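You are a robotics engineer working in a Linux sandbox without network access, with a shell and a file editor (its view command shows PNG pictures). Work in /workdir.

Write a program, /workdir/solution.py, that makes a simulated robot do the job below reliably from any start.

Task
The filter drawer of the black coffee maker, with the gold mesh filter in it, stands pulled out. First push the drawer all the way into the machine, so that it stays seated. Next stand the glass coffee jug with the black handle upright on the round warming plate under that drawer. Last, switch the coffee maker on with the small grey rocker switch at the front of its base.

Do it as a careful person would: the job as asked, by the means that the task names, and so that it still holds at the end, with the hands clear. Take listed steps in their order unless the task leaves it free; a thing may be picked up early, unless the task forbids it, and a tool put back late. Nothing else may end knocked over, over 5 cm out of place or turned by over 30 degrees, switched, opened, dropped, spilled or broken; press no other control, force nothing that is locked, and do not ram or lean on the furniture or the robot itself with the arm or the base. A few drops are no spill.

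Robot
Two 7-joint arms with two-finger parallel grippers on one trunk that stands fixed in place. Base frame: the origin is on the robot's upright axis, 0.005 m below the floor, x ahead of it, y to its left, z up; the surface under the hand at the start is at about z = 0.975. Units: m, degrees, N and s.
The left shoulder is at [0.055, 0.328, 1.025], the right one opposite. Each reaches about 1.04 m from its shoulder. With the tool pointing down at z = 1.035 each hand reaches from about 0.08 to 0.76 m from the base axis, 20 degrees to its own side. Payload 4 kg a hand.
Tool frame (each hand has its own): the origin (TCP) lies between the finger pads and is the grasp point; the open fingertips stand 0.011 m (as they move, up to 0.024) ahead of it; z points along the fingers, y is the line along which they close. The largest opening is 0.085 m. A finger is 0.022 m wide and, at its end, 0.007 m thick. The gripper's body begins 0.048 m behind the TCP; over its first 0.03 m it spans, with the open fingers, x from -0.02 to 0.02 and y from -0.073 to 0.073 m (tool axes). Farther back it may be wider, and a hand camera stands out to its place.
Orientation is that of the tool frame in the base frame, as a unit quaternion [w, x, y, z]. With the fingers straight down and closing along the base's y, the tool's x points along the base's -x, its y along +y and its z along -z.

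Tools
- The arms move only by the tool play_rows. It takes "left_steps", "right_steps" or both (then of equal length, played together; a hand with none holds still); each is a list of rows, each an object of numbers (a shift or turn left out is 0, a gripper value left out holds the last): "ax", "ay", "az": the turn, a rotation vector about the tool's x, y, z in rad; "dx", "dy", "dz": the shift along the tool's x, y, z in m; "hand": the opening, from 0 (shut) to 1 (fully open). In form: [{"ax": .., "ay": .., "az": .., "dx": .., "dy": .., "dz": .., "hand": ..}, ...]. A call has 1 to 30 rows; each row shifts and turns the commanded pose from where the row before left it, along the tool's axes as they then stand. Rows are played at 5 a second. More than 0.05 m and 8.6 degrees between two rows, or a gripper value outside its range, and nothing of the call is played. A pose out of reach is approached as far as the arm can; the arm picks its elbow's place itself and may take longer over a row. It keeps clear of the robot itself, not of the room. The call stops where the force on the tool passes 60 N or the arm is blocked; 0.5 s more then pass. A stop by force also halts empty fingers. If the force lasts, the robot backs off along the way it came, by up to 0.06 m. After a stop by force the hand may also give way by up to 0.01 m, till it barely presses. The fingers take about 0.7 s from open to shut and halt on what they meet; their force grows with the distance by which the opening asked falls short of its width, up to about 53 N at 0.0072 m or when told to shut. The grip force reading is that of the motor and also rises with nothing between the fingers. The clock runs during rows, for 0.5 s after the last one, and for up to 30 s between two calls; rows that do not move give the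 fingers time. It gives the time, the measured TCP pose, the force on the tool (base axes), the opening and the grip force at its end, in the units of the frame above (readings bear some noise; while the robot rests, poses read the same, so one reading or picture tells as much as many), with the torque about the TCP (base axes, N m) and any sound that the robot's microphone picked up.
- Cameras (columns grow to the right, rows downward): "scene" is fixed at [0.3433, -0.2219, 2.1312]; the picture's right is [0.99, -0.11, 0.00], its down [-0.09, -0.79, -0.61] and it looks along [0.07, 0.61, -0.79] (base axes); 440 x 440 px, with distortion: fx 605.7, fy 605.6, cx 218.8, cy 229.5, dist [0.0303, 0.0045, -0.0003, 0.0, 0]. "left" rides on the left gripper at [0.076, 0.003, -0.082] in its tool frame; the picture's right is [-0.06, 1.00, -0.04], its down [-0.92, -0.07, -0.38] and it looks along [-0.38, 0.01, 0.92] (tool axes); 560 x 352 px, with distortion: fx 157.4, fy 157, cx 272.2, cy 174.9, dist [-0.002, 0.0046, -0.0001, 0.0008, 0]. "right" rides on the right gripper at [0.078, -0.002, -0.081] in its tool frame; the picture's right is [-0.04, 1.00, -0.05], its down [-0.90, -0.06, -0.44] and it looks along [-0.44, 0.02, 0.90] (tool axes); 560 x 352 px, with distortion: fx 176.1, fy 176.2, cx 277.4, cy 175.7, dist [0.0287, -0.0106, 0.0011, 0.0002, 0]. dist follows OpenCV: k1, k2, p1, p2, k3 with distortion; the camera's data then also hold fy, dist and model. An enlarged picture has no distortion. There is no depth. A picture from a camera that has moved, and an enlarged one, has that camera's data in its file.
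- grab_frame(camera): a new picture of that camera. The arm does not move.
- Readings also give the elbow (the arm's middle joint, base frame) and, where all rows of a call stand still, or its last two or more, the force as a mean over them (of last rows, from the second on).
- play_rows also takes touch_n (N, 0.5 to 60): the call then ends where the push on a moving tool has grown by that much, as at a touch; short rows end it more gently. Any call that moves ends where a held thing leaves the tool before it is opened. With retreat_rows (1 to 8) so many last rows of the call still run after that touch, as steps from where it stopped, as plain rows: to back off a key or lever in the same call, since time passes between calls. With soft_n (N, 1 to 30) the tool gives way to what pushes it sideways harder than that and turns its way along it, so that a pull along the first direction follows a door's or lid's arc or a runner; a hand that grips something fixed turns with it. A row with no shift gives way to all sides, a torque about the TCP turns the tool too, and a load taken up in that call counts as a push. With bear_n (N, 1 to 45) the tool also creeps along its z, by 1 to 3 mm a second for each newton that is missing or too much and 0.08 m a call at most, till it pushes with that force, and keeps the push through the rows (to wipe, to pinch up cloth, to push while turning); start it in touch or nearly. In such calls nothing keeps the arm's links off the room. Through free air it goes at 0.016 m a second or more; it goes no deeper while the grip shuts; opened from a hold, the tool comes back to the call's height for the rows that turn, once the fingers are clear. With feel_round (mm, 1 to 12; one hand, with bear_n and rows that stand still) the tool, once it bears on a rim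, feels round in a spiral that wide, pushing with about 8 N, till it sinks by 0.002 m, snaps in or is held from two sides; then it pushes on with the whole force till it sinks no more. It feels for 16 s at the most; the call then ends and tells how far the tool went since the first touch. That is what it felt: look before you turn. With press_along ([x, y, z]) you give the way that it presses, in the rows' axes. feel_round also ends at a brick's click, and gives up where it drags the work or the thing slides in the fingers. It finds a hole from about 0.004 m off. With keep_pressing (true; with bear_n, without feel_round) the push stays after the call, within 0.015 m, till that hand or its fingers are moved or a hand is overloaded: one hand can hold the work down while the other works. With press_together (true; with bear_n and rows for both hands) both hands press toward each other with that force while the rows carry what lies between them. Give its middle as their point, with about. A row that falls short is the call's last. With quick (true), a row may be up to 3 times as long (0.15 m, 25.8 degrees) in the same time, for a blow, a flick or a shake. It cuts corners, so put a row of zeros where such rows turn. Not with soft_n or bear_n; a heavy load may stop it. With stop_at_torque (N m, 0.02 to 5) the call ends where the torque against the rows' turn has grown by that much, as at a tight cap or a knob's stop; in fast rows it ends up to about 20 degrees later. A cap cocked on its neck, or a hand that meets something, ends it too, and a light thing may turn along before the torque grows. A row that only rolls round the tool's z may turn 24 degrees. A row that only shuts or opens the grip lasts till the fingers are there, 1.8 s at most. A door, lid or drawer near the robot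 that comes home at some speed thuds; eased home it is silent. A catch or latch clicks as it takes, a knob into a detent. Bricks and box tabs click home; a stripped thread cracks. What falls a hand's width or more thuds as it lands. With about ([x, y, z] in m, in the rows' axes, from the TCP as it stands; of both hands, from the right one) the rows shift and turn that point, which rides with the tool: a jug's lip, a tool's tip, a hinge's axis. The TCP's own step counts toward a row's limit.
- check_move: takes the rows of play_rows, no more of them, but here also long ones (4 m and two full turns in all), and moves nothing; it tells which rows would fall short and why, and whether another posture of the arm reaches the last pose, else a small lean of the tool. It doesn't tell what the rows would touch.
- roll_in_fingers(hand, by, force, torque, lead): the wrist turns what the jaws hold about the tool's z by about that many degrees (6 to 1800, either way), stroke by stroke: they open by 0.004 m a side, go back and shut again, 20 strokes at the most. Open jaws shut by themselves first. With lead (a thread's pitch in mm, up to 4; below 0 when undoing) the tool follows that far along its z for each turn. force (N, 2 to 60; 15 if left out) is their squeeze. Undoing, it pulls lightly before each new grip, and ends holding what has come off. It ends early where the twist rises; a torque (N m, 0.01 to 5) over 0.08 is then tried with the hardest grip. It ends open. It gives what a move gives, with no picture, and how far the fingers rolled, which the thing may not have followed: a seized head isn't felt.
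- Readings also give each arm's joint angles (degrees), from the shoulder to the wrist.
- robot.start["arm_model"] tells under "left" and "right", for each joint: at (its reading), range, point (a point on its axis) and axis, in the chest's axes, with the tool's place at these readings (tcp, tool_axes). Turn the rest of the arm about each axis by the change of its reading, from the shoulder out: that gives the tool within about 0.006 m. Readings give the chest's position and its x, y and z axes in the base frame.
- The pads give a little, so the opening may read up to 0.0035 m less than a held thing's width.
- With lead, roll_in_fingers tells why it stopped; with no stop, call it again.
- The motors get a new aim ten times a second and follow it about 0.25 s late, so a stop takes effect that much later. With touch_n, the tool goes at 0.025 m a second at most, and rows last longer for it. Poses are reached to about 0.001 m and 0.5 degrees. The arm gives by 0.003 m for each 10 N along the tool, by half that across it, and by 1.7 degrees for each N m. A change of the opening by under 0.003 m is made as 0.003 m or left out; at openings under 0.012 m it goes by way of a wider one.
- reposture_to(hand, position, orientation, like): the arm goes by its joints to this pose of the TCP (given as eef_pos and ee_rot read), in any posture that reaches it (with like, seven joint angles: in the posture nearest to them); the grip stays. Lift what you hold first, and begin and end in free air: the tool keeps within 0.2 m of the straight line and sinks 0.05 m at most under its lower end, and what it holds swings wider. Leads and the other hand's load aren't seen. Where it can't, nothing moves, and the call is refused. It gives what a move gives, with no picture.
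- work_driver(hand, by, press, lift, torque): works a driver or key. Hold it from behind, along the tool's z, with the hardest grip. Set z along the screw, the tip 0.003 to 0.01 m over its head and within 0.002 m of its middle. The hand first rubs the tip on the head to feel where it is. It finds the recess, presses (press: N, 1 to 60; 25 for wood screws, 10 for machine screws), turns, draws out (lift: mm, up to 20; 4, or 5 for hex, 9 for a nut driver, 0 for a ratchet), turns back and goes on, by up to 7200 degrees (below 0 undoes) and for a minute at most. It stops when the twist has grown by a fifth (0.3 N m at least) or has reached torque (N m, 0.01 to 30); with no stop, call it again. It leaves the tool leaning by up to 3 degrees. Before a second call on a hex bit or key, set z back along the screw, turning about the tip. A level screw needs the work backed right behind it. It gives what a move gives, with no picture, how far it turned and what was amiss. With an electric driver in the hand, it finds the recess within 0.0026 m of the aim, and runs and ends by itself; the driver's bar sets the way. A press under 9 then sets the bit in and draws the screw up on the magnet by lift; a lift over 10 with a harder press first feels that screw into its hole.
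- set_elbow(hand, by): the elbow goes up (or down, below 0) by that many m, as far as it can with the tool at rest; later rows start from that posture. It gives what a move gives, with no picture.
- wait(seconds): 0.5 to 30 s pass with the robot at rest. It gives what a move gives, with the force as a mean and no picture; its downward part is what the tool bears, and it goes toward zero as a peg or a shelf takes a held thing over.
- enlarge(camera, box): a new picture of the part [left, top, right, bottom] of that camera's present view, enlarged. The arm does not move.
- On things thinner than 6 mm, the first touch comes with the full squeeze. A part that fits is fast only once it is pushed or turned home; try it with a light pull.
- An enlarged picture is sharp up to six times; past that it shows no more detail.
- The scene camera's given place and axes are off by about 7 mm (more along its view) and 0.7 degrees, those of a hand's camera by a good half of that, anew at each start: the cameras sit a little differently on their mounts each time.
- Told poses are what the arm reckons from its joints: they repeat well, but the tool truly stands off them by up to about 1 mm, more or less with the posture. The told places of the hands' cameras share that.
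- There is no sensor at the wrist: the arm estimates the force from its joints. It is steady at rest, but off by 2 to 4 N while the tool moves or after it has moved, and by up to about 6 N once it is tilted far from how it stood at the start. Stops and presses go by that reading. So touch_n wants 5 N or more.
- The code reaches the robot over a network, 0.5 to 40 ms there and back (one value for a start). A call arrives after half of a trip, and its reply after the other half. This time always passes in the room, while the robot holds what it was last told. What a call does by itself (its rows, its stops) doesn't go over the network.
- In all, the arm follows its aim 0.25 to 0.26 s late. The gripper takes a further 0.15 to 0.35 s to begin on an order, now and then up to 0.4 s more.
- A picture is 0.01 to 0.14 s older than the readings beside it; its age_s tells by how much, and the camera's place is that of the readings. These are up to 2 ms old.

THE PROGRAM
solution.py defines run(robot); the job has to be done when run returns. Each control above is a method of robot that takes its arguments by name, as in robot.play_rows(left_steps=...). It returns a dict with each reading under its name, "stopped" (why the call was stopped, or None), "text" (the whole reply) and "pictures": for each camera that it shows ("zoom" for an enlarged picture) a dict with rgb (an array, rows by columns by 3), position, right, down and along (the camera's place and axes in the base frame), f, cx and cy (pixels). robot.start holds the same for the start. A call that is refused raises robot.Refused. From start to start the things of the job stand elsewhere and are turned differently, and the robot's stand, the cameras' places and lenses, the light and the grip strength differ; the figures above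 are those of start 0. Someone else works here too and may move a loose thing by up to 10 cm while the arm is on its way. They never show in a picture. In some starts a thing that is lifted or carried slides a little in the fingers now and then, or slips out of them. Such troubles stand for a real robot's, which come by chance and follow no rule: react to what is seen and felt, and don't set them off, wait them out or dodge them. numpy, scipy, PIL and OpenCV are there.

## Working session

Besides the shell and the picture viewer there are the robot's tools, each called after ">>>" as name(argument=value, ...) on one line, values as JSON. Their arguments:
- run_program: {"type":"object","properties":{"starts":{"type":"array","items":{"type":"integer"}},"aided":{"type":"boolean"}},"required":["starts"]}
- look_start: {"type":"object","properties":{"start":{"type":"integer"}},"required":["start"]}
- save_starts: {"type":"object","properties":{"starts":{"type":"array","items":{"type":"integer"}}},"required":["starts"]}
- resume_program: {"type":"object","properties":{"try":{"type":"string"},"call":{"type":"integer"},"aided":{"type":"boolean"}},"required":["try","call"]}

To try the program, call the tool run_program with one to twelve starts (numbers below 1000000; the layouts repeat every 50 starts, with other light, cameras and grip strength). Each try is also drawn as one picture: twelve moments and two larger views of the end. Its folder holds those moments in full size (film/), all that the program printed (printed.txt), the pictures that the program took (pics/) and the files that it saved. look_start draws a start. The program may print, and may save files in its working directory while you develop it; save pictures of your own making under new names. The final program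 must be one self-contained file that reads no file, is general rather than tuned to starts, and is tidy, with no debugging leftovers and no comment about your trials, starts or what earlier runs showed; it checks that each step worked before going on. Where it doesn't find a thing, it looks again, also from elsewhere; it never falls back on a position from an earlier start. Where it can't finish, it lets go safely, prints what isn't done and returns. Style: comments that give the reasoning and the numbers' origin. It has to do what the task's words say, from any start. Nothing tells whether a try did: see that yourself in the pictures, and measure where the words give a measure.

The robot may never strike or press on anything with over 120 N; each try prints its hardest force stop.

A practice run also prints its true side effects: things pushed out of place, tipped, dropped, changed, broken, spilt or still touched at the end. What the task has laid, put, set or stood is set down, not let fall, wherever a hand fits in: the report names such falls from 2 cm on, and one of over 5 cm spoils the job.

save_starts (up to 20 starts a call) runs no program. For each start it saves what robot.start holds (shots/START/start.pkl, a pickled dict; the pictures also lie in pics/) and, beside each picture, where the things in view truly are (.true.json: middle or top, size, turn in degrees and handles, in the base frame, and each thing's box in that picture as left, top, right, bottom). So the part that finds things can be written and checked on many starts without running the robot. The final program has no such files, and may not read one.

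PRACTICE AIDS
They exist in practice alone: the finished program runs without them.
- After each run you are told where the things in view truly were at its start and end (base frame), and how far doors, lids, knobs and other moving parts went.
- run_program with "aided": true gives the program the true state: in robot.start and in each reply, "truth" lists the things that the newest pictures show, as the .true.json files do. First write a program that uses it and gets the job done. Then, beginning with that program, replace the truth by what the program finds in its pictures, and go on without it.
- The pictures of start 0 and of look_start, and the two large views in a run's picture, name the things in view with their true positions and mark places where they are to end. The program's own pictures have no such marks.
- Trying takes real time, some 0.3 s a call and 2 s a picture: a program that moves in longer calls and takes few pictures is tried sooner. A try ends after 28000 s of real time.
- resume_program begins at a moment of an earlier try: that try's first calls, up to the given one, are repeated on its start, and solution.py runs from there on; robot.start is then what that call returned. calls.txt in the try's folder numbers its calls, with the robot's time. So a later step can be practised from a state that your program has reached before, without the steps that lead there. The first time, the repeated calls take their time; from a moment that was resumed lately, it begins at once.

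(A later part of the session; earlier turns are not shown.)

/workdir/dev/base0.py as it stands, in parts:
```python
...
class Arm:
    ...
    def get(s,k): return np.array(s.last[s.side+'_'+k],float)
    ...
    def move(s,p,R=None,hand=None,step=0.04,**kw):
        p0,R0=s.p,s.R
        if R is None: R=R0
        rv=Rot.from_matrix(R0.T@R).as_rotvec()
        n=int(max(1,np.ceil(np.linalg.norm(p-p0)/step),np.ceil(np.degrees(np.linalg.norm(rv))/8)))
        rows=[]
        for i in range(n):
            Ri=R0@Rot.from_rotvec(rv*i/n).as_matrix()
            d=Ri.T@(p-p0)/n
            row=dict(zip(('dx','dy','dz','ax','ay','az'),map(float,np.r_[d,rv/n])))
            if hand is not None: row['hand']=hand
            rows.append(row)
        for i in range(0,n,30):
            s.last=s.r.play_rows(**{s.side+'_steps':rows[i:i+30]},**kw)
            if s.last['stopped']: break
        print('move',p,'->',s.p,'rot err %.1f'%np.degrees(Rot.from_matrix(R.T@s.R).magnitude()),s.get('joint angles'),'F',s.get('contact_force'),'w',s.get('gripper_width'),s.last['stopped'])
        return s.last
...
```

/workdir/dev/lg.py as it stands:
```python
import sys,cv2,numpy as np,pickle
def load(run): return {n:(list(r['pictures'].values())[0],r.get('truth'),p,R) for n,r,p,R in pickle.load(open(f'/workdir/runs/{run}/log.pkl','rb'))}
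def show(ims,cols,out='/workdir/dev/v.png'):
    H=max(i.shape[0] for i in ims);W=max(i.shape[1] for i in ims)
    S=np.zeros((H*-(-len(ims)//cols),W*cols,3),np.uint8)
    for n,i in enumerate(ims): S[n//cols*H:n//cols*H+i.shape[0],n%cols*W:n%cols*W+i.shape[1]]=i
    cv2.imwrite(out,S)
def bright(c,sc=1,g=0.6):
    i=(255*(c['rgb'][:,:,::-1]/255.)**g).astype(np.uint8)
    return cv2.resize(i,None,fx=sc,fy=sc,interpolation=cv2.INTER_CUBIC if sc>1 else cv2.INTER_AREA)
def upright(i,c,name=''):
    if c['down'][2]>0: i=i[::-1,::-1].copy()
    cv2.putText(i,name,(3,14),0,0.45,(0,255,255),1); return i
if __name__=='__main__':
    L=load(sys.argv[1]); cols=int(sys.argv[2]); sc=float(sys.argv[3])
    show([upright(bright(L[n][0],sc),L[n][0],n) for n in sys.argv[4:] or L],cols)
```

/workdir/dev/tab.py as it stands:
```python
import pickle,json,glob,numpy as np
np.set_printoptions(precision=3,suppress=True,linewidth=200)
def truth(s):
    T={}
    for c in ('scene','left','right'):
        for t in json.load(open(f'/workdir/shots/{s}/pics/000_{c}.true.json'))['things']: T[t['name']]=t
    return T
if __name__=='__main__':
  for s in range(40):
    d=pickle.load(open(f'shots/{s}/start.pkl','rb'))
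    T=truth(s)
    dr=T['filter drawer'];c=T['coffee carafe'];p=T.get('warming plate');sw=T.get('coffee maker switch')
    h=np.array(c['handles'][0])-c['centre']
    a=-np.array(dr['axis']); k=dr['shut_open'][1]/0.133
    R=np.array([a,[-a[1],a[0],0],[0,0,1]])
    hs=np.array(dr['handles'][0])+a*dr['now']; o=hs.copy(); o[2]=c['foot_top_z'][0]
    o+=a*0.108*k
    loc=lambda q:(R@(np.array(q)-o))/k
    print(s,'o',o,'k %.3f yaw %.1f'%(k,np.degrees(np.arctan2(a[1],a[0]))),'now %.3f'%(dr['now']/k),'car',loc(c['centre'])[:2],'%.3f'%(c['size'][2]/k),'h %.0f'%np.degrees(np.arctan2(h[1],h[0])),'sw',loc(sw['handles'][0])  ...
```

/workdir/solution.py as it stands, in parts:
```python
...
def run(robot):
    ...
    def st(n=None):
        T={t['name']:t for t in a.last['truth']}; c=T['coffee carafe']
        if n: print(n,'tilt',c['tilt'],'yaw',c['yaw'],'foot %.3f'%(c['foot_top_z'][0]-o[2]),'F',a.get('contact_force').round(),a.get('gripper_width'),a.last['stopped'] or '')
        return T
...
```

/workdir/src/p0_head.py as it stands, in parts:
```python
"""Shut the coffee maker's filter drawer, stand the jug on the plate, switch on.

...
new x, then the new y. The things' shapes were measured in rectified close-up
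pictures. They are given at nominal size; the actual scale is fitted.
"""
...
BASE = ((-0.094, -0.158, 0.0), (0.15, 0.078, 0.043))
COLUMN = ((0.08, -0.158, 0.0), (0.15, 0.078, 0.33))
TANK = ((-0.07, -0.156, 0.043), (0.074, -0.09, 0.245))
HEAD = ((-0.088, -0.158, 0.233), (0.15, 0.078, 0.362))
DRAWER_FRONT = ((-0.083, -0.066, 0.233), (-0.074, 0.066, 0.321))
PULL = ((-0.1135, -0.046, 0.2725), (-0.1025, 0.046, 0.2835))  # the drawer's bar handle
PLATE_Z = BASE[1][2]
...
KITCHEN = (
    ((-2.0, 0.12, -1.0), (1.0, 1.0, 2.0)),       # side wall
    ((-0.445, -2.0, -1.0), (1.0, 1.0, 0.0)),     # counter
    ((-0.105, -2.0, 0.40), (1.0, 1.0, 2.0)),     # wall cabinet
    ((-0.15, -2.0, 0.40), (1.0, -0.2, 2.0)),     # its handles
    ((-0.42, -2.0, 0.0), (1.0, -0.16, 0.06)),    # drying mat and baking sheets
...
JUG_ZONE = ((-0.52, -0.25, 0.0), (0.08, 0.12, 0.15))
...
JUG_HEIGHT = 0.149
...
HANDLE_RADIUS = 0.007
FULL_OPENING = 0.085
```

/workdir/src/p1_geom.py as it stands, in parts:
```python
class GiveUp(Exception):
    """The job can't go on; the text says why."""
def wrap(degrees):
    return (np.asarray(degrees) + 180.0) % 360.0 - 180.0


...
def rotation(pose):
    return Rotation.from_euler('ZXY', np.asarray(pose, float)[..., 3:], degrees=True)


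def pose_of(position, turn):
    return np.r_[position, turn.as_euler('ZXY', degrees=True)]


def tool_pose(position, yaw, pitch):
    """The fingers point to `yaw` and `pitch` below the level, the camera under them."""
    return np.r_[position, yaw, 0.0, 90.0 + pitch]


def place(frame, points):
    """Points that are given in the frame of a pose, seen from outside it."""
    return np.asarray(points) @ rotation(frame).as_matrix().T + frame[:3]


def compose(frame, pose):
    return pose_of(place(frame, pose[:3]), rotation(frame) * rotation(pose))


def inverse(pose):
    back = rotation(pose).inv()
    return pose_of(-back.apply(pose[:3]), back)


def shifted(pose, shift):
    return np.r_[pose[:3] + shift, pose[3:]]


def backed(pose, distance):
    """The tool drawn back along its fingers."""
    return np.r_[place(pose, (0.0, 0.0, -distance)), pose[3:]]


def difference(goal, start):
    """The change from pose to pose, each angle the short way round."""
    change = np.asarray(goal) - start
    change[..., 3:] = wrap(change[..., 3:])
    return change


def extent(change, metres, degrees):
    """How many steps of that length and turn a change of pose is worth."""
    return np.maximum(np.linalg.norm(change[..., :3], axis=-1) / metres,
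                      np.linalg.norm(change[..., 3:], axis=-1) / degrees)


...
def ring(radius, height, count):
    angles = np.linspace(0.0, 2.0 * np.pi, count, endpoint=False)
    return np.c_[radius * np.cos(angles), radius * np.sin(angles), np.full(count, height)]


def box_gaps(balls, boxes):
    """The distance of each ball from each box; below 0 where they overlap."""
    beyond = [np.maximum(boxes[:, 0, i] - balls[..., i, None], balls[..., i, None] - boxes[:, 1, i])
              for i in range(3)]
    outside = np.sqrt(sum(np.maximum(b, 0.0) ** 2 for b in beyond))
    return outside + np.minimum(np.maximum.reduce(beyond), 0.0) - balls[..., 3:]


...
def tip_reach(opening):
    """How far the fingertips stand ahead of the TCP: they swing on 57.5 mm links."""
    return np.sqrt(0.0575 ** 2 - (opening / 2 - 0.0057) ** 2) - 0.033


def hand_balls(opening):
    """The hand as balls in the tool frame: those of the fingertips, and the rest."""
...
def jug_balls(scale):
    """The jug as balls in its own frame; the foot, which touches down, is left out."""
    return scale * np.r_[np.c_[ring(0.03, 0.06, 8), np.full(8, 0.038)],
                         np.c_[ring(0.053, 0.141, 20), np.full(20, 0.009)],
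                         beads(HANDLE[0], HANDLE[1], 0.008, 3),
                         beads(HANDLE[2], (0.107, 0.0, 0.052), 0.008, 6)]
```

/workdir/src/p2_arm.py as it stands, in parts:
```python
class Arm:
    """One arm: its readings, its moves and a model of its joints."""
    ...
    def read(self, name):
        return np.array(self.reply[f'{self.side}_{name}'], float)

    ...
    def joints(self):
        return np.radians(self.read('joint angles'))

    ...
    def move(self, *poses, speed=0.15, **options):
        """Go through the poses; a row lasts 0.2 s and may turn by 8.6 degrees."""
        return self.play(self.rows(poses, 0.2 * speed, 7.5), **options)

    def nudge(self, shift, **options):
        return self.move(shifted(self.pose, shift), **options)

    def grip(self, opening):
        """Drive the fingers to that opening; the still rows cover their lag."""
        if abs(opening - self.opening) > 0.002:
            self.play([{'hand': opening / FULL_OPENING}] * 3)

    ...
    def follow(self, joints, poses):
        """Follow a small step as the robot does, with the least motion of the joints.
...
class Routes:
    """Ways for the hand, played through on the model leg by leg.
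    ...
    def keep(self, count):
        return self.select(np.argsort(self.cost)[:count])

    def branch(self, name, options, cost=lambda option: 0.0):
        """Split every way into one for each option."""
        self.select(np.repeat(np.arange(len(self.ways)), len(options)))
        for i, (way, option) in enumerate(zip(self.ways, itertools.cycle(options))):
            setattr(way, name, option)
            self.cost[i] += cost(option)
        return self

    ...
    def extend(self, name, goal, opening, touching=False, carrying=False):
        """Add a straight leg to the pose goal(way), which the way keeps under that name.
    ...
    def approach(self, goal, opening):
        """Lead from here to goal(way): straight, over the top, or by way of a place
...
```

```bash
cd /workdir/src && cat > p4_job.py <<'E'


class Mishap(Exception):
    """A try at moving the jug went wrong in a way that can be made good."""


def grasp_at(position, yaw, pitch, thickness, cost):
    """A way to hold the jug: the hand's pose in the jug's frame, and the reverse."""
    hand = tool_pose(position, yaw, pitch)
    return SimpleNamespace(hand=hand, jug=inverse(hand), thickness=thickness, cost=cost)


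def placing_grasps(scale):
    """On the handle's bend, which can't pivot between the pads as a straight bar can.

    Steeper than 58 degrees the hand would not pass under the drawer's handle.
    """
    return [grasp_at(scale * np.array((0.105, 0.0, 0.125)), 180, pitch,
                     2 * HANDLE_RADIUS * scale, 0.02 * abs(pitch - 50))
            for pitch in (58, 50, 40, 30, 20)]


def turning_grasps(scale):
    """From above: on the handle's top bar or, where the hand has no room there, on the rim."""
    bar = [grasp_at(scale * np.array((0.084, 0.0, 0.14)), yaw, pitch,
                    2 * HANDLE_RADIUS * scale, 0.02 * (90 - pitch))
           for yaw in (0, 180) for pitch in (90, 70)]
    rim = [grasp_at(point, 30 * i + side, pitch, 0.007 * scale, 3.0 + 0.05 * (90 - pitch))
           for i, point in enumerate(scale * ring(0.057, JUG_HEIGHT + 0.002, 12)) if i
           for side in (-90, 90) for pitch in (90, 65)]
    return bar + rim + placing_grasps(scale)


class Job:
    STEPS = ('shut the filter drawer', 'stand the jug on the warming plate',
             'switch the coffee maker on')
    OPENING = 0.05  # leaves 18 mm on each side of the handle
    LIFT = 0.012    # how high the jug's foot is carried over what it crosses

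    def __init__(self, robot):
        self.arm, self.idle_arm = Arm(robot, 'left'), Arm(robot, 'right')
        self.scene = Scene()
        self.done = 0
        self.hold = None  # the hand's pose in the frame of the jug that it holds
        self.trail = []   # the poses that the held jug has been carried through

    # ---- getting about and looking

    def routes(self):
        return Routes(self.arm, self.idle_arm, self.scene)

    def travel(self, *poses, **options):
        if not self.arm.move(*poses, **options):
            raise Mishap(self.arm.reply['stopped'])

    def view(self, target, distance, yaw, dip):
        """Bring the camera as near to that view of the target as there is room for."""
        def viewpoint(way):
            far, aside, steeper = way.change
            heading = self.scene.yaw + yaw + aside
            eye = backed(tool_pose(target, heading, dip + steeper), distance + far)[:3]
            # 17 degrees above the tool's axis is the middle of what the fingers leave in view.
            pose = tool_pose(eye, heading, dip + steeper + 17)
            return np.r_[place(pose, -self.arm.camera), pose[3:]]

        changes = list(itertools.product((0.0, 0.05), (0, -15, 15, -30, 30), (0, -12, 12)))
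        routes = self.routes().branch('change', changes, lambda c: np.abs(c) @ (20, 0.04, 0.08))
        way = routes.approach(viewpoint, self.arm.opening).best()
        if way is not None:
            self.travel(*way.approach)
            self.arm.grip(FULL_OPENING)

    def press(self, direction, depth, force):
        """Push on by millimetres till the push has grown by that force, or to that depth."""
        before = self.arm.read('contact_force')
        for _ in range(round(depth / 0.001)):
            going = self.arm.nudge(0.001 * np.asarray(direction))
            if not going or (before - self.arm.read('contact_force')) @ direction > force:
                return True
        return False

    def survey(self, swing):
        """Look ahead from above all that stands on the counter."""
        x, y, z, yaw = self.arm.pose[:4]
        if self.arm.pose[5] % 360 > 150:
            # Straight up first: the fingers may begin beside the jug or in its mouth.
            z = max(z, 1.26)
            self.travel(tool_pose((x, y, z), yaw, 88), tool_pose((x, y, z), yaw, 42))
        if swing:
            # Turning about the wrist keeps the arm off a wall that isn't known yet.
            wrist = backed(self.arm.pose, 0.31)[:3]
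            self.travel(backed(tool_pose(wrist, yaw + swing, 42), -0.31))
        return self.scene.find_machine(self.arm)

    def find_machine(self):
        for swing in (0, 0, 30, 30):
            if self.survey(-swing if self.arm.side == 'left' else swing):
                break
            self.arm, self.idle_arm = self.idle_arm, self.arm
        else:
            raise GiveUp('the coffee maker was not found')
        plate = self.scene.machine[:3]
        if np.linalg.norm(self.idle_arm.points[1] - plate) < np.linalg.norm(self.arm.points[1] - plate):
            self.arm, self.idle_arm = self.idle_arm, self.arm
            self.survey(0)

    def inspect_drawer(self):
        self.view(self.scene.point(-0.1, -0.02, 0.15), 0.4, 25, 28)
        self.scene.see_machine(self.arm)

    def find_jug(self):
        scene = self.scene
        guess = None if scene.jug is None else scene.jug[:3]
        scene.jug = None
        if not scene.find_jug(self.arm):
            for x, yaw, dip in ((-0.28, 10, 68), (-0.12, 20, 45), (-0.38, 30, 70), (-0.25, 45, 55)):
                self.view(scene.point(x, -0.02, 0.08), 0.32, yaw, dip)
                if scene.find_jug(self.arm):
                    break
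            else:
                raise GiveUp('the jug was not found standing upright')

    # ---- the drawer

    def shut_drawer(self):
        scene = self.scene

        def pushing(way, opening):
            """The shut fingertips on the drawer's handle when it is that far open."""
            middle = scene.point(*np.mean(PULL, 0) - (opening, 0, 0))
            corner = 0.007 * abs(np.tan(np.radians(way.yaw)))
            return backed(tool_pose(middle, scene.yaw + way.yaw, way.pitch),
                          tip_reach(0.0) + 0.0055 * scene.scale + corner)

        self.inspect_drawer()
        for _ in range(3):
            opening = scene.drawer
            routes = self.routes().branch('yaw', (0, 10, 20, 30), lambda yaw: 0.03 * yaw)
            routes.branch('pitch', (30, 20, 10, 40), lambda pitch: 0.02 * abs(pitch - 25))
            routes.approach(lambda way: pushing(way, opening + 0.04), 0.0)
            scene.drawer = 0.0
            way = routes.extend('home', lambda way: pushing(way, 0.0), 0.0, touching=True).best()
            if way is None:
                raise GiveUp('the hand has no way to the drawer')
            self.arm.grip(0.0)
            self.travel(*way.approach)
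            self.arm.move(pushing(way, 0.012), speed=0.025, touch_n=20)
            self.arm.move(pushing(way, 0.004), speed=0.01, touch_n=20)
            seated = self.press(scene.inward, 0.009, 4.0)
            self.arm.nudge(-0.04 * scene.inward)
            self.inspect_drawer()
            if scene.drawer < 0.004:
                return
        raise GiveUp('the drawer does not stay shut')

    # ---- the jug

    def routes_to_jug(self, grasps):
        """Ways to take the jug with one of those grasps and to lift it."""
        def taking(way):
            return compose(self.scene.jug, way.grasp.hand)

        routes = self.routes().branch('grasp', grasps, lambda grasp: grasp.cost)
        routes.approach(lambda way: backed(taking(way), 0.06), self.OPENING)
        routes.extend('take', taking, self.OPENING, touching=True).keep(60)
        return self.carried(routes, lambda way: shifted(self.scene.jug, (0, 0, self.LIFT)))

    def carried(self, routes, jug):
        return routes.extend('carry', lambda way: compose(jug(way), way.grasp.hand),
                             self.OPENING, carrying=True)

    def placing_stations(self, heading):
        """The jug's poses on its way in: before the base, raised there, and over the plate."""
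        scene = self.scene
        x, _, z = scene.local(scene.jug[:3])
        x = max(x, -0.18)  # the belly stays 2 cm before the base till it is raised
        return [np.r_[scene.point(*spot) + (0, 0, self.LIFT), scene.yaw + heading, 0, 0]
                for spot in ((x, 0, z), (x, 0, PLATE_Z), (0, 0, PLATE_Z))]

    def plan_placing(self):
        routes = self.routes_to_jug(placing_grasps(self.scene.scale))
        routes.branch('heading', (175, 185, 195, 205, 215), lambda angle: 0.02 * abs(angle - 195))
        for i in range(3):
            self.carried(routes, lambda way: self.placing_stations(way.heading)[i])
        return routes.best()

    def turning_stations(self, way):
        spot = self.scene.point(*way.spot, 0) + (0, 0, self.LIFT)
        return [np.r_[spot, self.scene.jug[3] + part * way.spin, 0, 0] for part in (0.0, 0.5, 1.0)]

    def plan_turning(self):
        """Stand the jug before the machine with its handle to the front, or nearer to that."""
        scene = self.scene
        routes = self.routes_to_jug(turning_grasps(scene.scale)).branch('spin', [0.0])
        spots = list(itertools.product((-0.21, -0.25, -0.3, -0.35), (-0.06, -0.03, 0.0, 0.025)))
        routes.branch('spot', spots, lambda spot: 6.0 * np.hypot(spot[0] + 0.22, spot[1] + 0.02))
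        self.carried(routes, lambda way: self.turning_stations(way)[0]).keep(200)
        needed = wrap(scene.yaw + 195 - scene.jug[3])
        spins = [whole - np.copysign(rest, whole) for whole in (needed, needed - np.copysign(360, needed))
                 for rest in (0, 15, 50, 100, 140) if rest <= abs(whole)]
        routes.branch('spin', spins, lambda spin: 0.07 * abs(wrap(needed - spin)))
        for i in (1, 2):
            self.carried(routes, lambda way: self.turning_stations(way)[i])
        return routes.best()

    def take_jug(self, way):
        scene, arm = self.scene, self.arm
        arm.grip(self.OPENING)
        self.travel(*way.approach)
        if not scene.see_jug(arm):
            raise Mishap('the jug has been moved')
        self.trail = [scene.jug]
        self.travel(compose(scene.jug, way.grasp.hand), touch_n=10)
        arm.grip(0.0)
        if abs(arm.opening - way.grasp.thickness) > 0.004:
            raise Mishap('the fingers missed the jug')
        self.hold = way.grasp.hand
        self.carry(shifted(scene.jug, (0, 0, self.LIFT)))
        self.check_hold()

    def carry(self, jug, **options):
        self.travel(compose(jug, self.hold), speed=0.08, **options)
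        self.trail.append(jug)

    def check_hold(self):
        self.scene.jug = compose(self.arm.pose, inverse(self.hold))
        if self.scene.see_held_jug(self.arm):
            self.hold = compose(inverse(self.scene.jug), self.arm.pose)

    def set_down(self):
        if self.arm.nudge((0, 0, 0.005 - self.LIFT), speed=0.01, touch_n=7):
            self.press((0, 0, -1), 0.012, 3.5)
        self.scene.jug = compose(self.arm.pose, inverse(self.hold))

    def release(self):
        self.arm.grip(self.OPENING)
        self.hold, self.trail = None, []
        self.arm.move(backed(self.arm.pose, 0.06), speed=0.08)

    def place_jug(self, way):
        self.take_jug(way)
        before, raised, over = self.placing_stations(way.heading)
        self.carry(shifted(before, (0, 0, -self.LIFT)))
        self.carry(raised)
        self.check_hold()
        self.carry(raised)
        self.carry(over, touch_n=8)

    def turn_jug(self, way):
        self.take_jug(way)
        for station in self.turning_stations(way):
            self.carry(station)
        self.check_hold()
        self.carry(station)

    def let_go(self):
        """End a hold safely: the jug goes back the way it came and is set down."""
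        if self.hold is not None and self.arm.opening > 0.003:
            self.arm.move(*(compose(jug, self.hold) for jug in self.trail[:0:-1]), speed=0.08)
            self.set_down()
        if self.trail:
            self.release()

    def jug_on_plate(self):
        x, y, z = self.scene.local(self.scene.jug[:3])
        return np.hypot(x, y) < 0.012 and z > PLATE_Z / 2

    def stand_jug(self):
        for _ in range(10):
            self.find_jug()
            if self.jug_on_plate():
                return
            try:
                way = self.plan_placing()
                if way is not None:
                    self.place_jug(way)
                else:
                    way = self.plan_turning()
                    if way is None:
                        raise GiveUp('the hand has no way to take the jug')
                    self.turn_jug(way)
                self.set_down()
                self.release()
            except Mishap as mishap:
                print(f'Trying again: {mishap}')
                self.let_go()
        raise GiveUp('the jug could not be brought onto the plate')

    # ---- the switch

    def inspect_switch(self):
        self.view(self.scene.point(-0.09, -0.01, 0.04), 0.25, 20, 38)
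        self.scene.see_switch(self.arm)

    def switch_on(self):
        scene = self.scene

        def pressing(way, x):
            """The shut fingertips' leading corner at the rocker's upper half, at that depth."""
            pose = tool_pose(scene.point(x, 0, 0.028), scene.yaw + way.yaw, way.pitch)
            corner = (-0.011, -0.007 * np.sign(way.yaw), tip_reach(0.0))
            return np.r_[place(pose, np.negative(corner)), pose[3:]]

        self.inspect_switch()
        for _ in range(3):
            routes = self.routes().branch('yaw', (0, 10, 20, 30), lambda yaw: 0.03 * yaw)
            routes.branch('pitch', (55, 50, 45, 40), lambda pitch: 0.02 * abs(pitch - 50))
            routes.approach(lambda way: pressing(way, -0.15), FULL_OPENING)
            way = routes.extend('on', lambda way: pressing(way, -0.096), 0.0, touching=True).best()
            if way is None:
                raise GiveUp('the hand has no way to the switch')
            self.travel(*way.approach)
            scene.see_switch(self.arm)
            self.arm.grip(0.0)
            self.travel(pressing(way, -0.107), touch_n=10)
            self.press(scene.inward, 0.012, 6.0)
            self.arm.nudge(-0.05 * scene.inward)
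            self.inspect_switch()
            if scene.rocker > 0:
                return
        raise GiveUp('the rocker does not go over')


def run(robot):
    job = Job(robot)
    try:
        job.find_machine()
        for step in (job.shut_drawer, job.stand_jug, job.switch_on):
            step()
            job.done += 1
    except (GiveUp, Mishap, robot.Refused) as reason:
        job.let_go()
        print(f'Not done: {"; ".join(job.STEPS[job.done:])} ({reason}).')
E
cat > ../dev/aided_scene.py <<'E'

import pickle, time
np.set_printoptions(precision=3, suppress=True, linewidth=200)
LOG = []
def true_state(T):
    dr = T['filter drawer']; c = T['coffee carafe']
    a = -np.array(dr['axis']); a /= np.linalg.norm(a)
    k = dr['shut_open'][1] / 0.133
    if 'warming plate' in T:
        k = (dr['handles'][0][2] - T['warming plate']['top'][2]) / 0.235
    o = np.array(dr['handles'][0]) + a * (dr['now'] + 0.108 * k); o[2] -= 0.278 * k
    h = c['yaw'] - 90; d = np.array([np.cos(np.radians(h)), np.sin(np.radians(h)), 0])
    jug = np.r_[(np.array(c['centre']) - 0.0235 * k * d)[:2], c['foot_top_z'][0], h, 0, 0]
    sw = T.get('coffee maker switch', {'now': -12})['now']
    return np.r_[o, np.degrees(np.arctan2(a[1], a[0])), 0, 0], k, dr['now'] / k, jug, sw

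class Scene:
    def __init__(s): s.machine = None; s.jug = None; s.T = {}; s.rocker = -12
    @property
    def yaw(s): return s.machine[3]
    @property
    def inward(s): return rotation(s.machine).apply((1, 0, 0))
    def point(s, *p): return place(s.machine, s.scale * np.array(p, float))
    def local(s, p): return place(inverse(s.machine), p) / s.scale
    def obstacles(s):
        out = np.array(((s.drawer, 0, 0), (0, 0, 0)))
        boxes = [BASE, COLUMN, TANK, HEAD, DRAWER_FRONT - out, PULL - out, *KITCHEN]
        return s.scale * np.array(boxes + [JUG_ZONE] * (s.jug is None))
    def jug_obstacle(s):
        if s.jug is None: return np.zeros((0, 4))
        b = jug_balls(s.scale); return np.c_[place(s.jug, b[:, :3]), b[:, 3]]
    def shot(s, arm, name, pts=None):
        c0 = arm.robot.start['pictures'][arm.side]
        if not hasattr(arm.robot, 'enlarge'): s.T = arm.robot.truth(); return
        p0 = pose_of(arm.robot.start[arm.side + '_eef_pos'], Rotation.from_quat(np.roll(arm.robot.start[arm.side + '_ee_rot'], -1)))
        box = [0, 0, 560, 352]
        if pts is not None:
            d = (place(p0, place(inverse(arm.pose), pts)) - c0['position']) @ np.array([c0['right'], c0['down'], c0['along']]).T
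            uv = np.clip(c0['f'] * d[:, :2] / np.maximum(d[:, 2:], 0.01) + (c0['cx'], c0['cy']), 0, (560, 352))
            sz = np.array((560, 352)); sc = np.clip((np.ptp(uv, axis=0) / sz).max() * 1.1, 1 / 6, 1)
            lo = np.clip((uv.min(0) + uv.max(0)) / 2 - sc * sz / 2, 0, sz - sc * sz)
            box = [int(v) for v in np.r_[lo, lo + sc * sz]]
        r = arm.robot.enlarge(camera=arm.side, box=box)
        if not s.T: s.T = {t['name']: t for t in arm.robot.start['truth']}
        seen = {t['name']: t for t in r['truth']}; s.T.update(seen)
        LOG.append(dict(name=name, side=arm.side, pic=r['pictures']['zoom'], pose=arm.pose, opening=arm.opening, T=dict(s.T), seen=list(seen), box=box))
    def corners(s, box, pad=0.012): return s.point(*[c for c in itertools.product(*(np.array(box) + ((-pad,), (pad,))).T)])
    def set_machine(s): s.machine, s.scale, s.drawer, _, s.rocker = true_state(s.T)
    def pads(s, arm):
        w = arm.opening; t = tip_reach(w)
        s.shot(arm, 'pads', place(arm.pose, list(itertools.product((-0.015, 0.015), (-w / 2 - 0.015, w / 2 + 0.015), (t - 0.04, t + 0.006)))))
    def find_machine(s, arm):
        s.shot(arm, 'survey'); s.set_machine(); s.see_machine(arm); return True
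    def see_machine(s, arm):
        s.shot(arm, 'base', s.corners(((-0.1, -0.158, 0), (0.08, 0.078, 0.043))))
        s.shot(arm, 'drawer', s.corners(((-0.115 - s.drawer, -0.08, 0.233), (-0.08, 0.078, 0.34))))
        s.pads(arm); s.set_machine()
    def jugshot(s, arm, name):
        b = s.jug_obstacle(); s.shot(arm, name, np.r_[b[:, :3], place(s.jug, ring(0.07, 0.0, 8)), place(s.jug, ring(0.075, 0.15, 8))])
    def find_jug(s, arm):
        if not getattr(s, 'viewed', False): s.shot(arm, 'jug_any'); s.viewed = True; j = true_state(s.T)[3]
        else: s.shot(arm, 'jug_search'); s.viewed = False; j = true_state(s.T)[3]
        if s.viewed and s.local(j[:3])[2] < 0.02 and not getattr(s, 'known', False): return False
        s.known = True; s.viewed = False
        s.jug = j; s.jugshot(arm, 'jug_zoom'); return True
    def see_jug(s, arm):
        s.jugshot(arm, 'jug_near'); j = true_state(s.T)[3]
        ok = extent(difference(j, s.jug), 0.01, 8) < 1; s.jug = j
        if not ok: s.known = False
        return ok
    def see_held_jug(s, arm):
        s.jugshot(arm, 'jug_held'); s.pads(arm); c = s.T['coffee carafe']
        print('held: w %.4f grip %.0f tilt' % (arm.opening, arm.read('grip_force')), c['tilt'], 'foot %.3f' % (c['foot_top_z'][0] - s.machine[2]))
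        return False
    def see_switch(s, arm):
        s.shot(arm, 'sw_full')
        s.shot(arm, 'sw_base', s.corners(((-0.1, -0.158, 0), (0.0, 0.078, 0.043))))
        s.shot(arm, 'switch', s.corners(((-0.1, -0.06, 0), (-0.09, 0.02, 0.043)), 0.005)); s.set_machine()

_press = Job.press
def press(self, direction, depth, force):
    before = self.arm.read('contact_force'); F = []
    for _ in range(round(depth / 0.001)):
        going = self.arm.nudge(0.001 * np.asarray(direction)); F.append((before - self.arm.read('contact_force')) @ direction)
        if not going or F[-1] > force: break
    if hasattr(self.arm.robot, 'enlarge'): print('press', np.round(F, 1))
    return F[-1] > force
Job.press = press
_best = Routes.best
def best(self):
    self.keep(25); w = _best(self)
    if w is None: print('no way', len(self.ways)); return w
    i = [x is w for x in self.ways].index(True)
    d = {k: v for k, v in vars(w).items() if k in ('change', 'yaw', 'pitch', 'heading', 'spot')}
    if hasattr(w, 'grasp'): d['g'] = (round(w.grasp.thickness * 1000), round(w.grasp.hand[3]), round(wrap(w.grasp.hand[5] - 90).item()))
    if hasattr(w, 'spin'): d['spin'] = round(float(w.spin))
    print('way', i, '%.1f' % self.cost[i], w.detour[0], d)
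    return w
Routes.best = best
_run = run
def run(robot):
    try: _run(robot)
    finally:
        if LOG: pickle.dump(dict(start=robot.start, log=LOG), open('log.pkl', 'wb'))
E
cat > ../dev/fake.py <<'E'
"""Offline kinematic stand-in for the robot, to test the planner."""
import sys,pickle,time,io,contextlib,numpy as np
sys.path.insert(0,'/workdir/dev')
from tab import truth
src=''.join(open('/workdir/'+f).read() for f in ('src/p0_head.py','src/p1_geom.py','src/p2_arm.py','src/p4_job.py','dev/aided_scene.py'))
import types; S=types.ModuleType('S'); exec(compile(src,'S','exec'),S.__dict__)
class Fake:
    class Refused(Exception): pass
    def __init__(s,n,jug=None):
        s.start=pickle.load(open(f'/workdir/shots/{n}/start.pkl','rb')); s.now=dict(s.start); s.T=truth(n)
        s.arms={k:S.Arm(s,k) for k in('left','right')}
        s.m,s.k,_,s.jug,_=S.true_state(s.T); s.hold=None
        if jug is not None: s.jug=np.r_[S.place(s.m,s.k*np.r_[jug[:2],0]),s.m[3]+jug[2],0,0]
    def truth(s):
        h=np.radians(s.jug[3]); c=s.T['coffee carafe']
        c.update(centre=s.jug[:3]+0.0235*s.k*np.array([np.cos(h),np.sin(h),0]),yaw=s.jug[3]+90,foot_top_z=[s.jug[2],0]); return s.T
    def check_move(s,**k): return {'text':''}
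    def play_rows(s,left_steps=None,right_steps=None,**o):
        side='left' if left_steps else 'right'; a=s.arms[side]; a.reply=s.now; p=a.pose; q=a.joints[None]; w=a.opening
        for r in left_steps or right_steps:
            g=lambda *k:[r.get(x,0) for x in k]
            assert np.linalg.norm(g('dx','dy','dz'))<=0.05 and np.degrees(np.linalg.norm(g('ax','ay','az')))<8.6
            p=S.compose(p,S.pose_of(g('dx','dy','dz'),S.Rotation.from_rotvec(g('ax','ay','az'))))
            q,ok=a.follow(q,p[None])
            if not ok[0]: q,ok=a.follow(q,p[None])
            if not ok[0]: print('SHORT',p,np.degrees(q).round())
            tip=S.place(S.inverse(s.m),S.place(p,(0,0,0.024)))/s.k
            dr=s.T['filter drawer']
            if abs(tip[2]-0.28)<0.01 and abs(tip[1])<0.02 and tip[0]>-0.118:
                dr['handles']=[np.array(dr['handles'][0])-np.array(dr['axis'])*dr['now']]; dr['now']=0
            if tip[2]<0.03 and tip[0]>-0.112: s.T['coffee maker switch']={'now':12}
            if s.hold is not None: s.jug=S.compose(p,s.hold)
            if 'hand' in r:
                w=r['hand']*0.085; s.hold=None
                l=S.place(S.inverse(s.jug),p[:3])/s.k
                if w==0 and np.hypot(*l[:2])<0.11 and 0.1<l[2]<0.16:
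                    s.hold=S.compose(S.inverse(p),s.jug); w=s.k*(0.007 if np.hypot(*l[:2])<0.07 else 0.014)
                elif w>0: s.jug[2]=s.m[2]+(0.043*s.k if s.jug[2]>s.m[2]+0.02 else 0)
        s.now=dict(s.now); s.now.update({side+'_eef_pos':p[:3],side+'_ee_rot':np.roll(S.rotation(p).as_quat(),1),side+'_joint angles':np.degrees(q[0]),side+'_gripper_width':w,'stopped':None})
        return s.now
def one(a):
    n,jug=a; o=io.StringIO(); t=time.time()
    with contextlib.redirect_stdout(o): f=Fake(n,jug); j=S.compose(S.inverse(f.m),f.jug); S.run(f)
    return f'== {n} jug {j[:2]/f.k} {j[3]:.0f}  {time.time()-t:.0f}s\n'+o.getvalue()
if __name__=='__main__':
    from multiprocessing import Pool
    with Pool(2) as P:
        for r in P.imap(one,[(int(n),None) for n in sys.argv[1:]]): print(r,end='',flush=True)
E
cd /workdir && OMP_NUM_THREADS=1 OPENBLAS_NUM_THREADS=1 python dev/fake.py 0 1 5 25 37 39
```

```text
== 0 jug [-0.327  0.045] -27  4s
way 0 0.1 straight {'change': (0.0, 0, 0)}
way 0 0.5 straight {'yaw': 0, 'pitch': 30}
way 0 0.2 straight {'change': (0.0, 0, 0)}
way 0 0.4 short spin {'change': (0.0, 0, 0)}
no way 0
way 0 2.3 straight {'spot': (-0.3, 0.0), 'g': (14, 0, 90), 'spin': -138}
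held: w 0.0140 grip 0 tilt 0 foot 0.012
held: w 0.0140 grip 0 tilt 0 foot 0.012
way 0 3.5 long spin {'heading': 195, 'g': (14, 180, 40)}
held: w 0.0140 grip 0 tilt 0 foot 0.012
held: w 0.0140 grip 0 tilt 0 foot 0.055
way 0 0.1 straight {'change': (0.0, 0, 0)}
way 0 0.3 straight {'yaw': 0, 'pitch': 50}
way 0 0.2 straight {'change': (0.0, 0, 0)}
== 1 jug [-0.248 -0.072] -169  16s
way 0 0.2 straight {'change': (0.0, 0, 0)}
way 0 0.5 straight {'yaw': 0, 'pitch': 30}
way 0 0.3 straight {'change': (0.0, 0, 0)}
way 0 0.2 straight {'change': (0.0, 0, 0)}
no way 0
way 0 0.7 straight {'spot': (-0.21, -0.03), 'g': (12, 180, 90), 'spin': 4}
held: w 0.0124 grip 0 tilt 0 foot 0.012
held: w 0.0124 grip 0 tilt 0 foot 0.012
no way 0
way 0 0.3 straight {'spot': (-0.21, -0.03), 'g': (12, 180, 90), 'spin': 0}
held: w 0.0124 grip 0 tilt 0 foot 0.012
held: w 0.0124 grip 0 tilt 0 foot 0.012
no way 0
way 0 0.3 straight {'spot': (-0.21, -0.03), 'g': (12, 180, 90), 'spin': 0}
held: w 0.0124 grip 0 tilt 0 foot 0.012
held: w 0.0124 grip 0 tilt 0 foot 0.012
no way 0
way 0 0.3 straight {'spot': (-0.21, -0.03), 'g': (12, 180, 90), 'spin': 0}
held: w 0.0124 grip 0 tilt 0 foot 0.012
held: w 0.0124 grip 0 tilt 0 foot 0.012
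no way 0
way 0 0.3 straight {'spot': (-0.21, -0.03), 'g': (12, 180, 90), 'spin': 0}
held: w 0.0124 grip 0 tilt 0 foot 0.012
held: w 0.0124 grip 0 tilt 0 foot 0.012
no way 0
way 0 0.3 straight {'spot': (-0.21, -0.03), 'g': (12, 180, 90), 'spin': 0}
held: w 0.0124 grip 0 tilt 0 foot 0.012
held: w 0.0124 grip 0 tilt 0 foot 0.012
no way 0
way 0 0.3 straight {'spot': (-0.21, -0.03), 'g': (12, 180, 90), 'spin': 0}
held: w 0.0124 grip 0 tilt 0 foot 0.012
held: w 0.0124 grip 0 tilt 0 foot 0.012
no way 0
way 0 0.3 straight {'spot': (-0.21, -0.03), 'g': (12, 180, 90), 'spin': 0}
held: w 0.0124 grip 0 tilt 0 foot 0.012
held: w 0.0124 grip 0 tilt 0 foot 0.012
no way 0
way 0 0.3 straight {'spot': (-0.21, -0.03), 'g': (12, 180, 90), 'spin': 0}
held: w 0.0124 grip 0 tilt 0 foot 0.012
held: w 0.0124 grip 0 tilt 0 foot 0.012
no way 0
way 0 0.3 straight {'spot': (-0.21, -0.03), 'g': (12, 180, 90), 'spin': 0}
held: w 0.0124 grip 0 tilt 0 foot 0.012
held: w 0.0124 grip 0 tilt 0 foot 0.012
Not done: stand the jug on the warming plate; switch the coffee maker on (the jug could not be brought onto the plate).
== 5 jug [-0.357 -0.01 ] 119  16s
way 0 0.3 straight {'change': (0.0, 0, 0)}
way 0 1.6 straight {'yaw': 30, 'pitch': 30}
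way 0 0.3 straight {'change': (0.0, 0, 0)}
way 0 0.6 short spin {'change': (0.0, 0, 0)}
no way 0
way 0 2.2 straight {'spot': (-0.25, -0.03), 'g': (13, 0, 70), 'spin': 76}
held: w 0.0128 grip 0 tilt 0 foot 0.012
held: w 0.0128 grip 0 tilt 0 foot 0.012
no way 0
way 0 0.4 straight {'spot': (-0.21, -0.03), 'g': (13, 0, 90), 'spin': 0}
held: w 0.0128 grip 0 tilt 0 foot 0.012
held: w 0.0128 grip 0 tilt 0 foot 0.012
no way 0
way 0 0.3 straight {'spot': (-0.21, -0.03), 'g': (13, 0, 90), 'spin': 0}
held: w 0.0128 grip 0 tilt 0 foot 0.012
held: w 0.0128 grip 0 tilt 0 foot 0.012
no way 0
way 0 0.3 straight {'spot': (-0.21, -0.03), 'g': (13, 0, 90), 'spin': 0}
held: w 0.0128 grip 0 tilt 0 foot 0.012
held: w 0.0128 grip 0 tilt 0 foot 0.012
no way 0
way 0 0.3 straight {'spot': (-0.21, -0.03), 'g': (13, 0, 90), 'spin': 0}
held: w 0.0128 grip 0 tilt 0 foot 0.012
held: w 0.0128 grip 0 tilt 0 foot 0.012
no way 0
way 0 0.3 straight {'spot': (-0.21, -0.03), 'g': (13, 0, 90), 'spin': 0}
held: w 0.0128 grip 0 tilt 0 foot 0.012
held: w 0.0128 grip 0 tilt 0 foot 0.012
no way 0
way 0 0.3 straight {'spot': (-0.21, -0.03), 'g': (13, 0, 90), 'spin': 0}
held: w 0.0128 grip 0 tilt 0 foot 0.012
held: w 0.0128 grip 0 tilt 0 foot 0.012
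no way 0
way 0 0.3 straight {'spot': (-0.21, -0.03), 'g': (13, 0, 90), 'spin': 0}
held: w 0.0128 grip 0 tilt 0 foot 0.012
held: w 0.0128 grip 0 tilt 0 foot 0.012
no way 0
way 0 0.3 straight {'spot': (-0.21, -0.03), 'g': (13, 0, 90), 'spin': 0}
held: w 0.0128 grip 0 tilt 0 foot 0.012
held: w 0.0128 grip 0 tilt 0 foot 0.012
no way 0
way 0 0.3 straight {'spot': (-0.21, -0.03), 'g': (13, 0, 90), 'spin': 0}
held: w 0.0128 grip 0 tilt 0 foot 0.012
held: w 0.0128 grip 0 tilt 0 foot 0.012
Not done: stand the jug on the warming plate; switch the coffee maker on (the jug could not be brought onto the plate).
== 25 jug [-0.219 -0.003] 172  4s
way 0 0.1 straight {'change': (0.0, 0, 0)}
way 0 0.5 straight {'yaw': 0, 'pitch': 30}
way 0 0.2 straight {'change': (0.0, 0, 0)}
way 0 0.2 straight {'change': (0.0, 0, 0)}
no way 0
way 0 0.6 over {'spot': (-0.21, -0.03), 'g': (14, 180, 90), 'spin': 23}
held: w 0.0138 grip 0 tilt 0 foot 0.012
held: w 0.0138 grip 0 tilt 0 foot 0.012
way 0 1.7 straight {'heading': 195, 'g': (14, 180, 40)}
held: w 0.0138 grip 0 tilt 0 foot 0.012
held: w 0.0138 grip 0 tilt 0 foot 0.054
way 0 0.1 straight {'change': (0.0, 0, 0)}
way 0 0.3 straight {'yaw': 0, 'pitch': 50}
way 0 0.4 straight {'change': (0.0, 0, 0)}
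== 37 jug [-0.349  0.013] -106  2s
way 0 0.4 straight {'change': (0.0, 0, 0)}
way 0 1.1 straight {'yaw': 20, 'pitch': 30}
way 0 0.2 straight {'change': (0.0, 0, 0)}
no way 0
no way 0
way 0 2.2 over {'spot': (-0.35, 0.0), 'g': (14, 180, 70), 'spin': -59}
held: w 0.0140 grip 0 tilt 0 foot 0.012
held: w 0.0140 grip 0 tilt 0 foot 0.012
SHORT [  0.614   0.028   1.152 -24.289   0.    160.   ] [[ 41.  55. -36.   2.  55. 113. 123.]]
SHORT [  0.61    0.03    1.166 -24.289   0.    160.   ] [[ 41.  54. -36.   2.  55. 114. 123.]]
no way 0
way 0 5.1 straight {'spot': (-0.25, -0.03), 'g': (7, 210, 65), 'spin': 0}
held: w 0.0070 grip 0 tilt 0 foot 0.012
held: w 0.0070 grip 0 tilt 0 foot 0.012
way 0 1.9 over {'heading': 195, 'g': (14, 180, 40)}
held: w 0.0140 grip 0 tilt 0 foot 0.012
held: w 0.0140 grip 0 tilt 0 foot 0.055
way 0 0.7 straight {'change': (0.0, 15, 0)}
way 0 1.0 straight {'yaw': 20, 'pitch': 45}
way 0 0.8 straight {'change': (0.0, 15, 0)}
== 39 jug [-0.212  0.016] 64  17s
way 0 0.1 straight {'change': (0.0, 0, 0)}
way 0 0.5 straight {'yaw': 0, 'pitch': 30}
way 0 0.2 straight {'change': (0.0, 0, 0)}
way 0 0.4 short spin {'change': (0.0, 0, 0)}
no way 0
way 0 6.9 long spin {'spot': (-0.3, -0.03), 'g': (6, 60, 90), 'spin': 131}
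held: w 0.0064 grip 0 tilt 0 foot 0.012
held: w 0.0064 grip 0 tilt 0 foot 0.012
no way 0
way 0 0.6 straight {'spot': (-0.21, -0.03), 'g': (13, 0, 90), 'spin': 0}
held: w 0.0129 grip 0 tilt 0 foot 0.012
held: w 0.0129 grip 0 tilt 0 foot 0.012
no way 0
way 0 0.3 straight {'spot': (-0.21, -0.03), 'g': (13, 0, 90), 'spin': 0}
held: w 0.0129 grip 0 tilt 0 foot 0.012
held: w 0.0129 grip 0 tilt 0 foot 0.012
no way 0
way 0 0.3 straight {'spot': (-0.21, -0.03), 'g': (13, 0, 90), 'spin': 0}
held: w 0.0129 grip 0 tilt 0 foot 0.012
held: w 0.0129 grip 0 tilt 0 foot 0.012
no way 0
way 0 0.3 straight {'spot': (-0.21, -0.03), 'g': (13, 0, 90), 'spin': 0}
held: w 0.0129 grip 0 tilt 0 foot 0.012
held: w 0.0129 grip 0 tilt 0 foot 0.012
no way 0
way 0 0.3 straight {'spot': (-0.21, -0.03), 'g': (13, 0, 90), 'spin': 0}
held: w 0.0129 grip 0 tilt 0 foot 0.012
held: w 0.0129 grip 0 tilt 0 foot 0.012
no way 0
way 0 0.3 straight {'spot': (-0.21, -0.03), 'g': (13, 0, 90), 'spin': 0}
held: w 0.0129 grip 0 tilt 0 foot 0.012
held: w 0.0129 grip 0 tilt 0 foot 0.012
no way 0
way 0 0.3 straight {'spot': (-0.21, -0.03), 'g': (13, 0, 90), 'spin': 0}
held: w 0.0129 grip 0 tilt 0 foot 0.012
held: w 0.0129 grip 0 tilt 0 foot 0.012
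no way 0
way 0 0.3 straight {'spot': (-0.21, -0.03), 'g': (13, 0, 90), 'spin': 0}
held: w 0.0129 grip 0 tilt 0 foot 0.012
held: w 0.0129 grip 0 tilt 0 foot 0.012
no way 0
way 0 0.3 straight {'spot': (-0.21, -0.03), 'g': (13, 0, 90), 'spin': 0}
held: w 0.0129 grip 0 tilt 0 foot 0.012
held: w 0.0129 grip 0 tilt 0 foot 0.012
Not done: stand the jug on the warming plate; switch the coffee maker on (the jug could not be brought onto the plate).
```

```bash
cd /workdir && cat > /tmp/t.py <<'E'
import sys; sys.path.insert(0,'/workdir/dev')
from fake import *
from lg import *
for k in (0.865,0.92,1.0):
  sc=S.Scene(); sc.machine=np.zeros(6); sc.scale=k; sc.drawer=0; sc.jug=np.zeros(6)
  for g in S.placing_grasps(k):
    p=S.compose(np.r_[0,0,0.043*k+0.012,195,0,0],g.hand); b=S.hand_balls(0.05)[1]
    G=S.box_gaps(np.c_[S.place(p,b[:,:3]),b[:,3]],sc.obstacles()); i=np.unravel_index(G.argmin(),G.shape)
    print(k,g.hand[5]-90,round(G.min(),4),b[i[0]],i[1])
L=load('008_start50'); L2=load('006_start25')
ims=[]
for (c,_,_,_),(_,_,p,R),w in ((L['r_hand2'],L['l0f'],0.085),(L2['r_in'],L2['in2'],0.014),(L2['r_lift'],L2['lift'],0.014),(L2['r_sw'],L2['sw1z'],0.0)):
    ims.append(upright(bright(c,1.5),c))
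show(ims,2)
E
python /tmp/t.py
```

```text
0.865 58.0 -0.0104 [-0.036  0.    -0.095  0.025] 5
0.865 50.0 -0.0017 [-0.036  0.    -0.095  0.025] 5
0.865 40.0 0.0125 [-0.036  0.    -0.095  0.025] 5
0.865 30.0 0.0195 [ 0.    -0.037 -0.033  0.021] 3
0.865 20.0 0.0249 [ 0.    -0.037 -0.033  0.021] 3
0.92 58.0 -0.0153 [-0.036  0.    -0.095  0.025] 5
0.92 50.0 -0.0037 [-0.036  0.    -0.095  0.025] 5
0.92 40.0 0.0118 [-0.036  0.    -0.095  0.025] 5
0.92 30.0 0.0226 [ 0.    -0.037 -0.033  0.021] 3
0.92 20.0 0.028 [ 0.    -0.037 -0.033  0.021] 3
1.0 58.0 -0.0179 [-0.036  0.    -0.095  0.025] 5
1.0 50.0 -0.0047 [-0.036  0.    -0.095  0.025] 5
1.0 40.0 0.0111 [-0.036  0.    -0.095  0.025] 5
1.0 30.0 0.0269 [-0.036  0.    -0.095  0.025] 5
1.0 20.0 0.0326 [ 0.    -0.037 -0.033  0.021] 3
```

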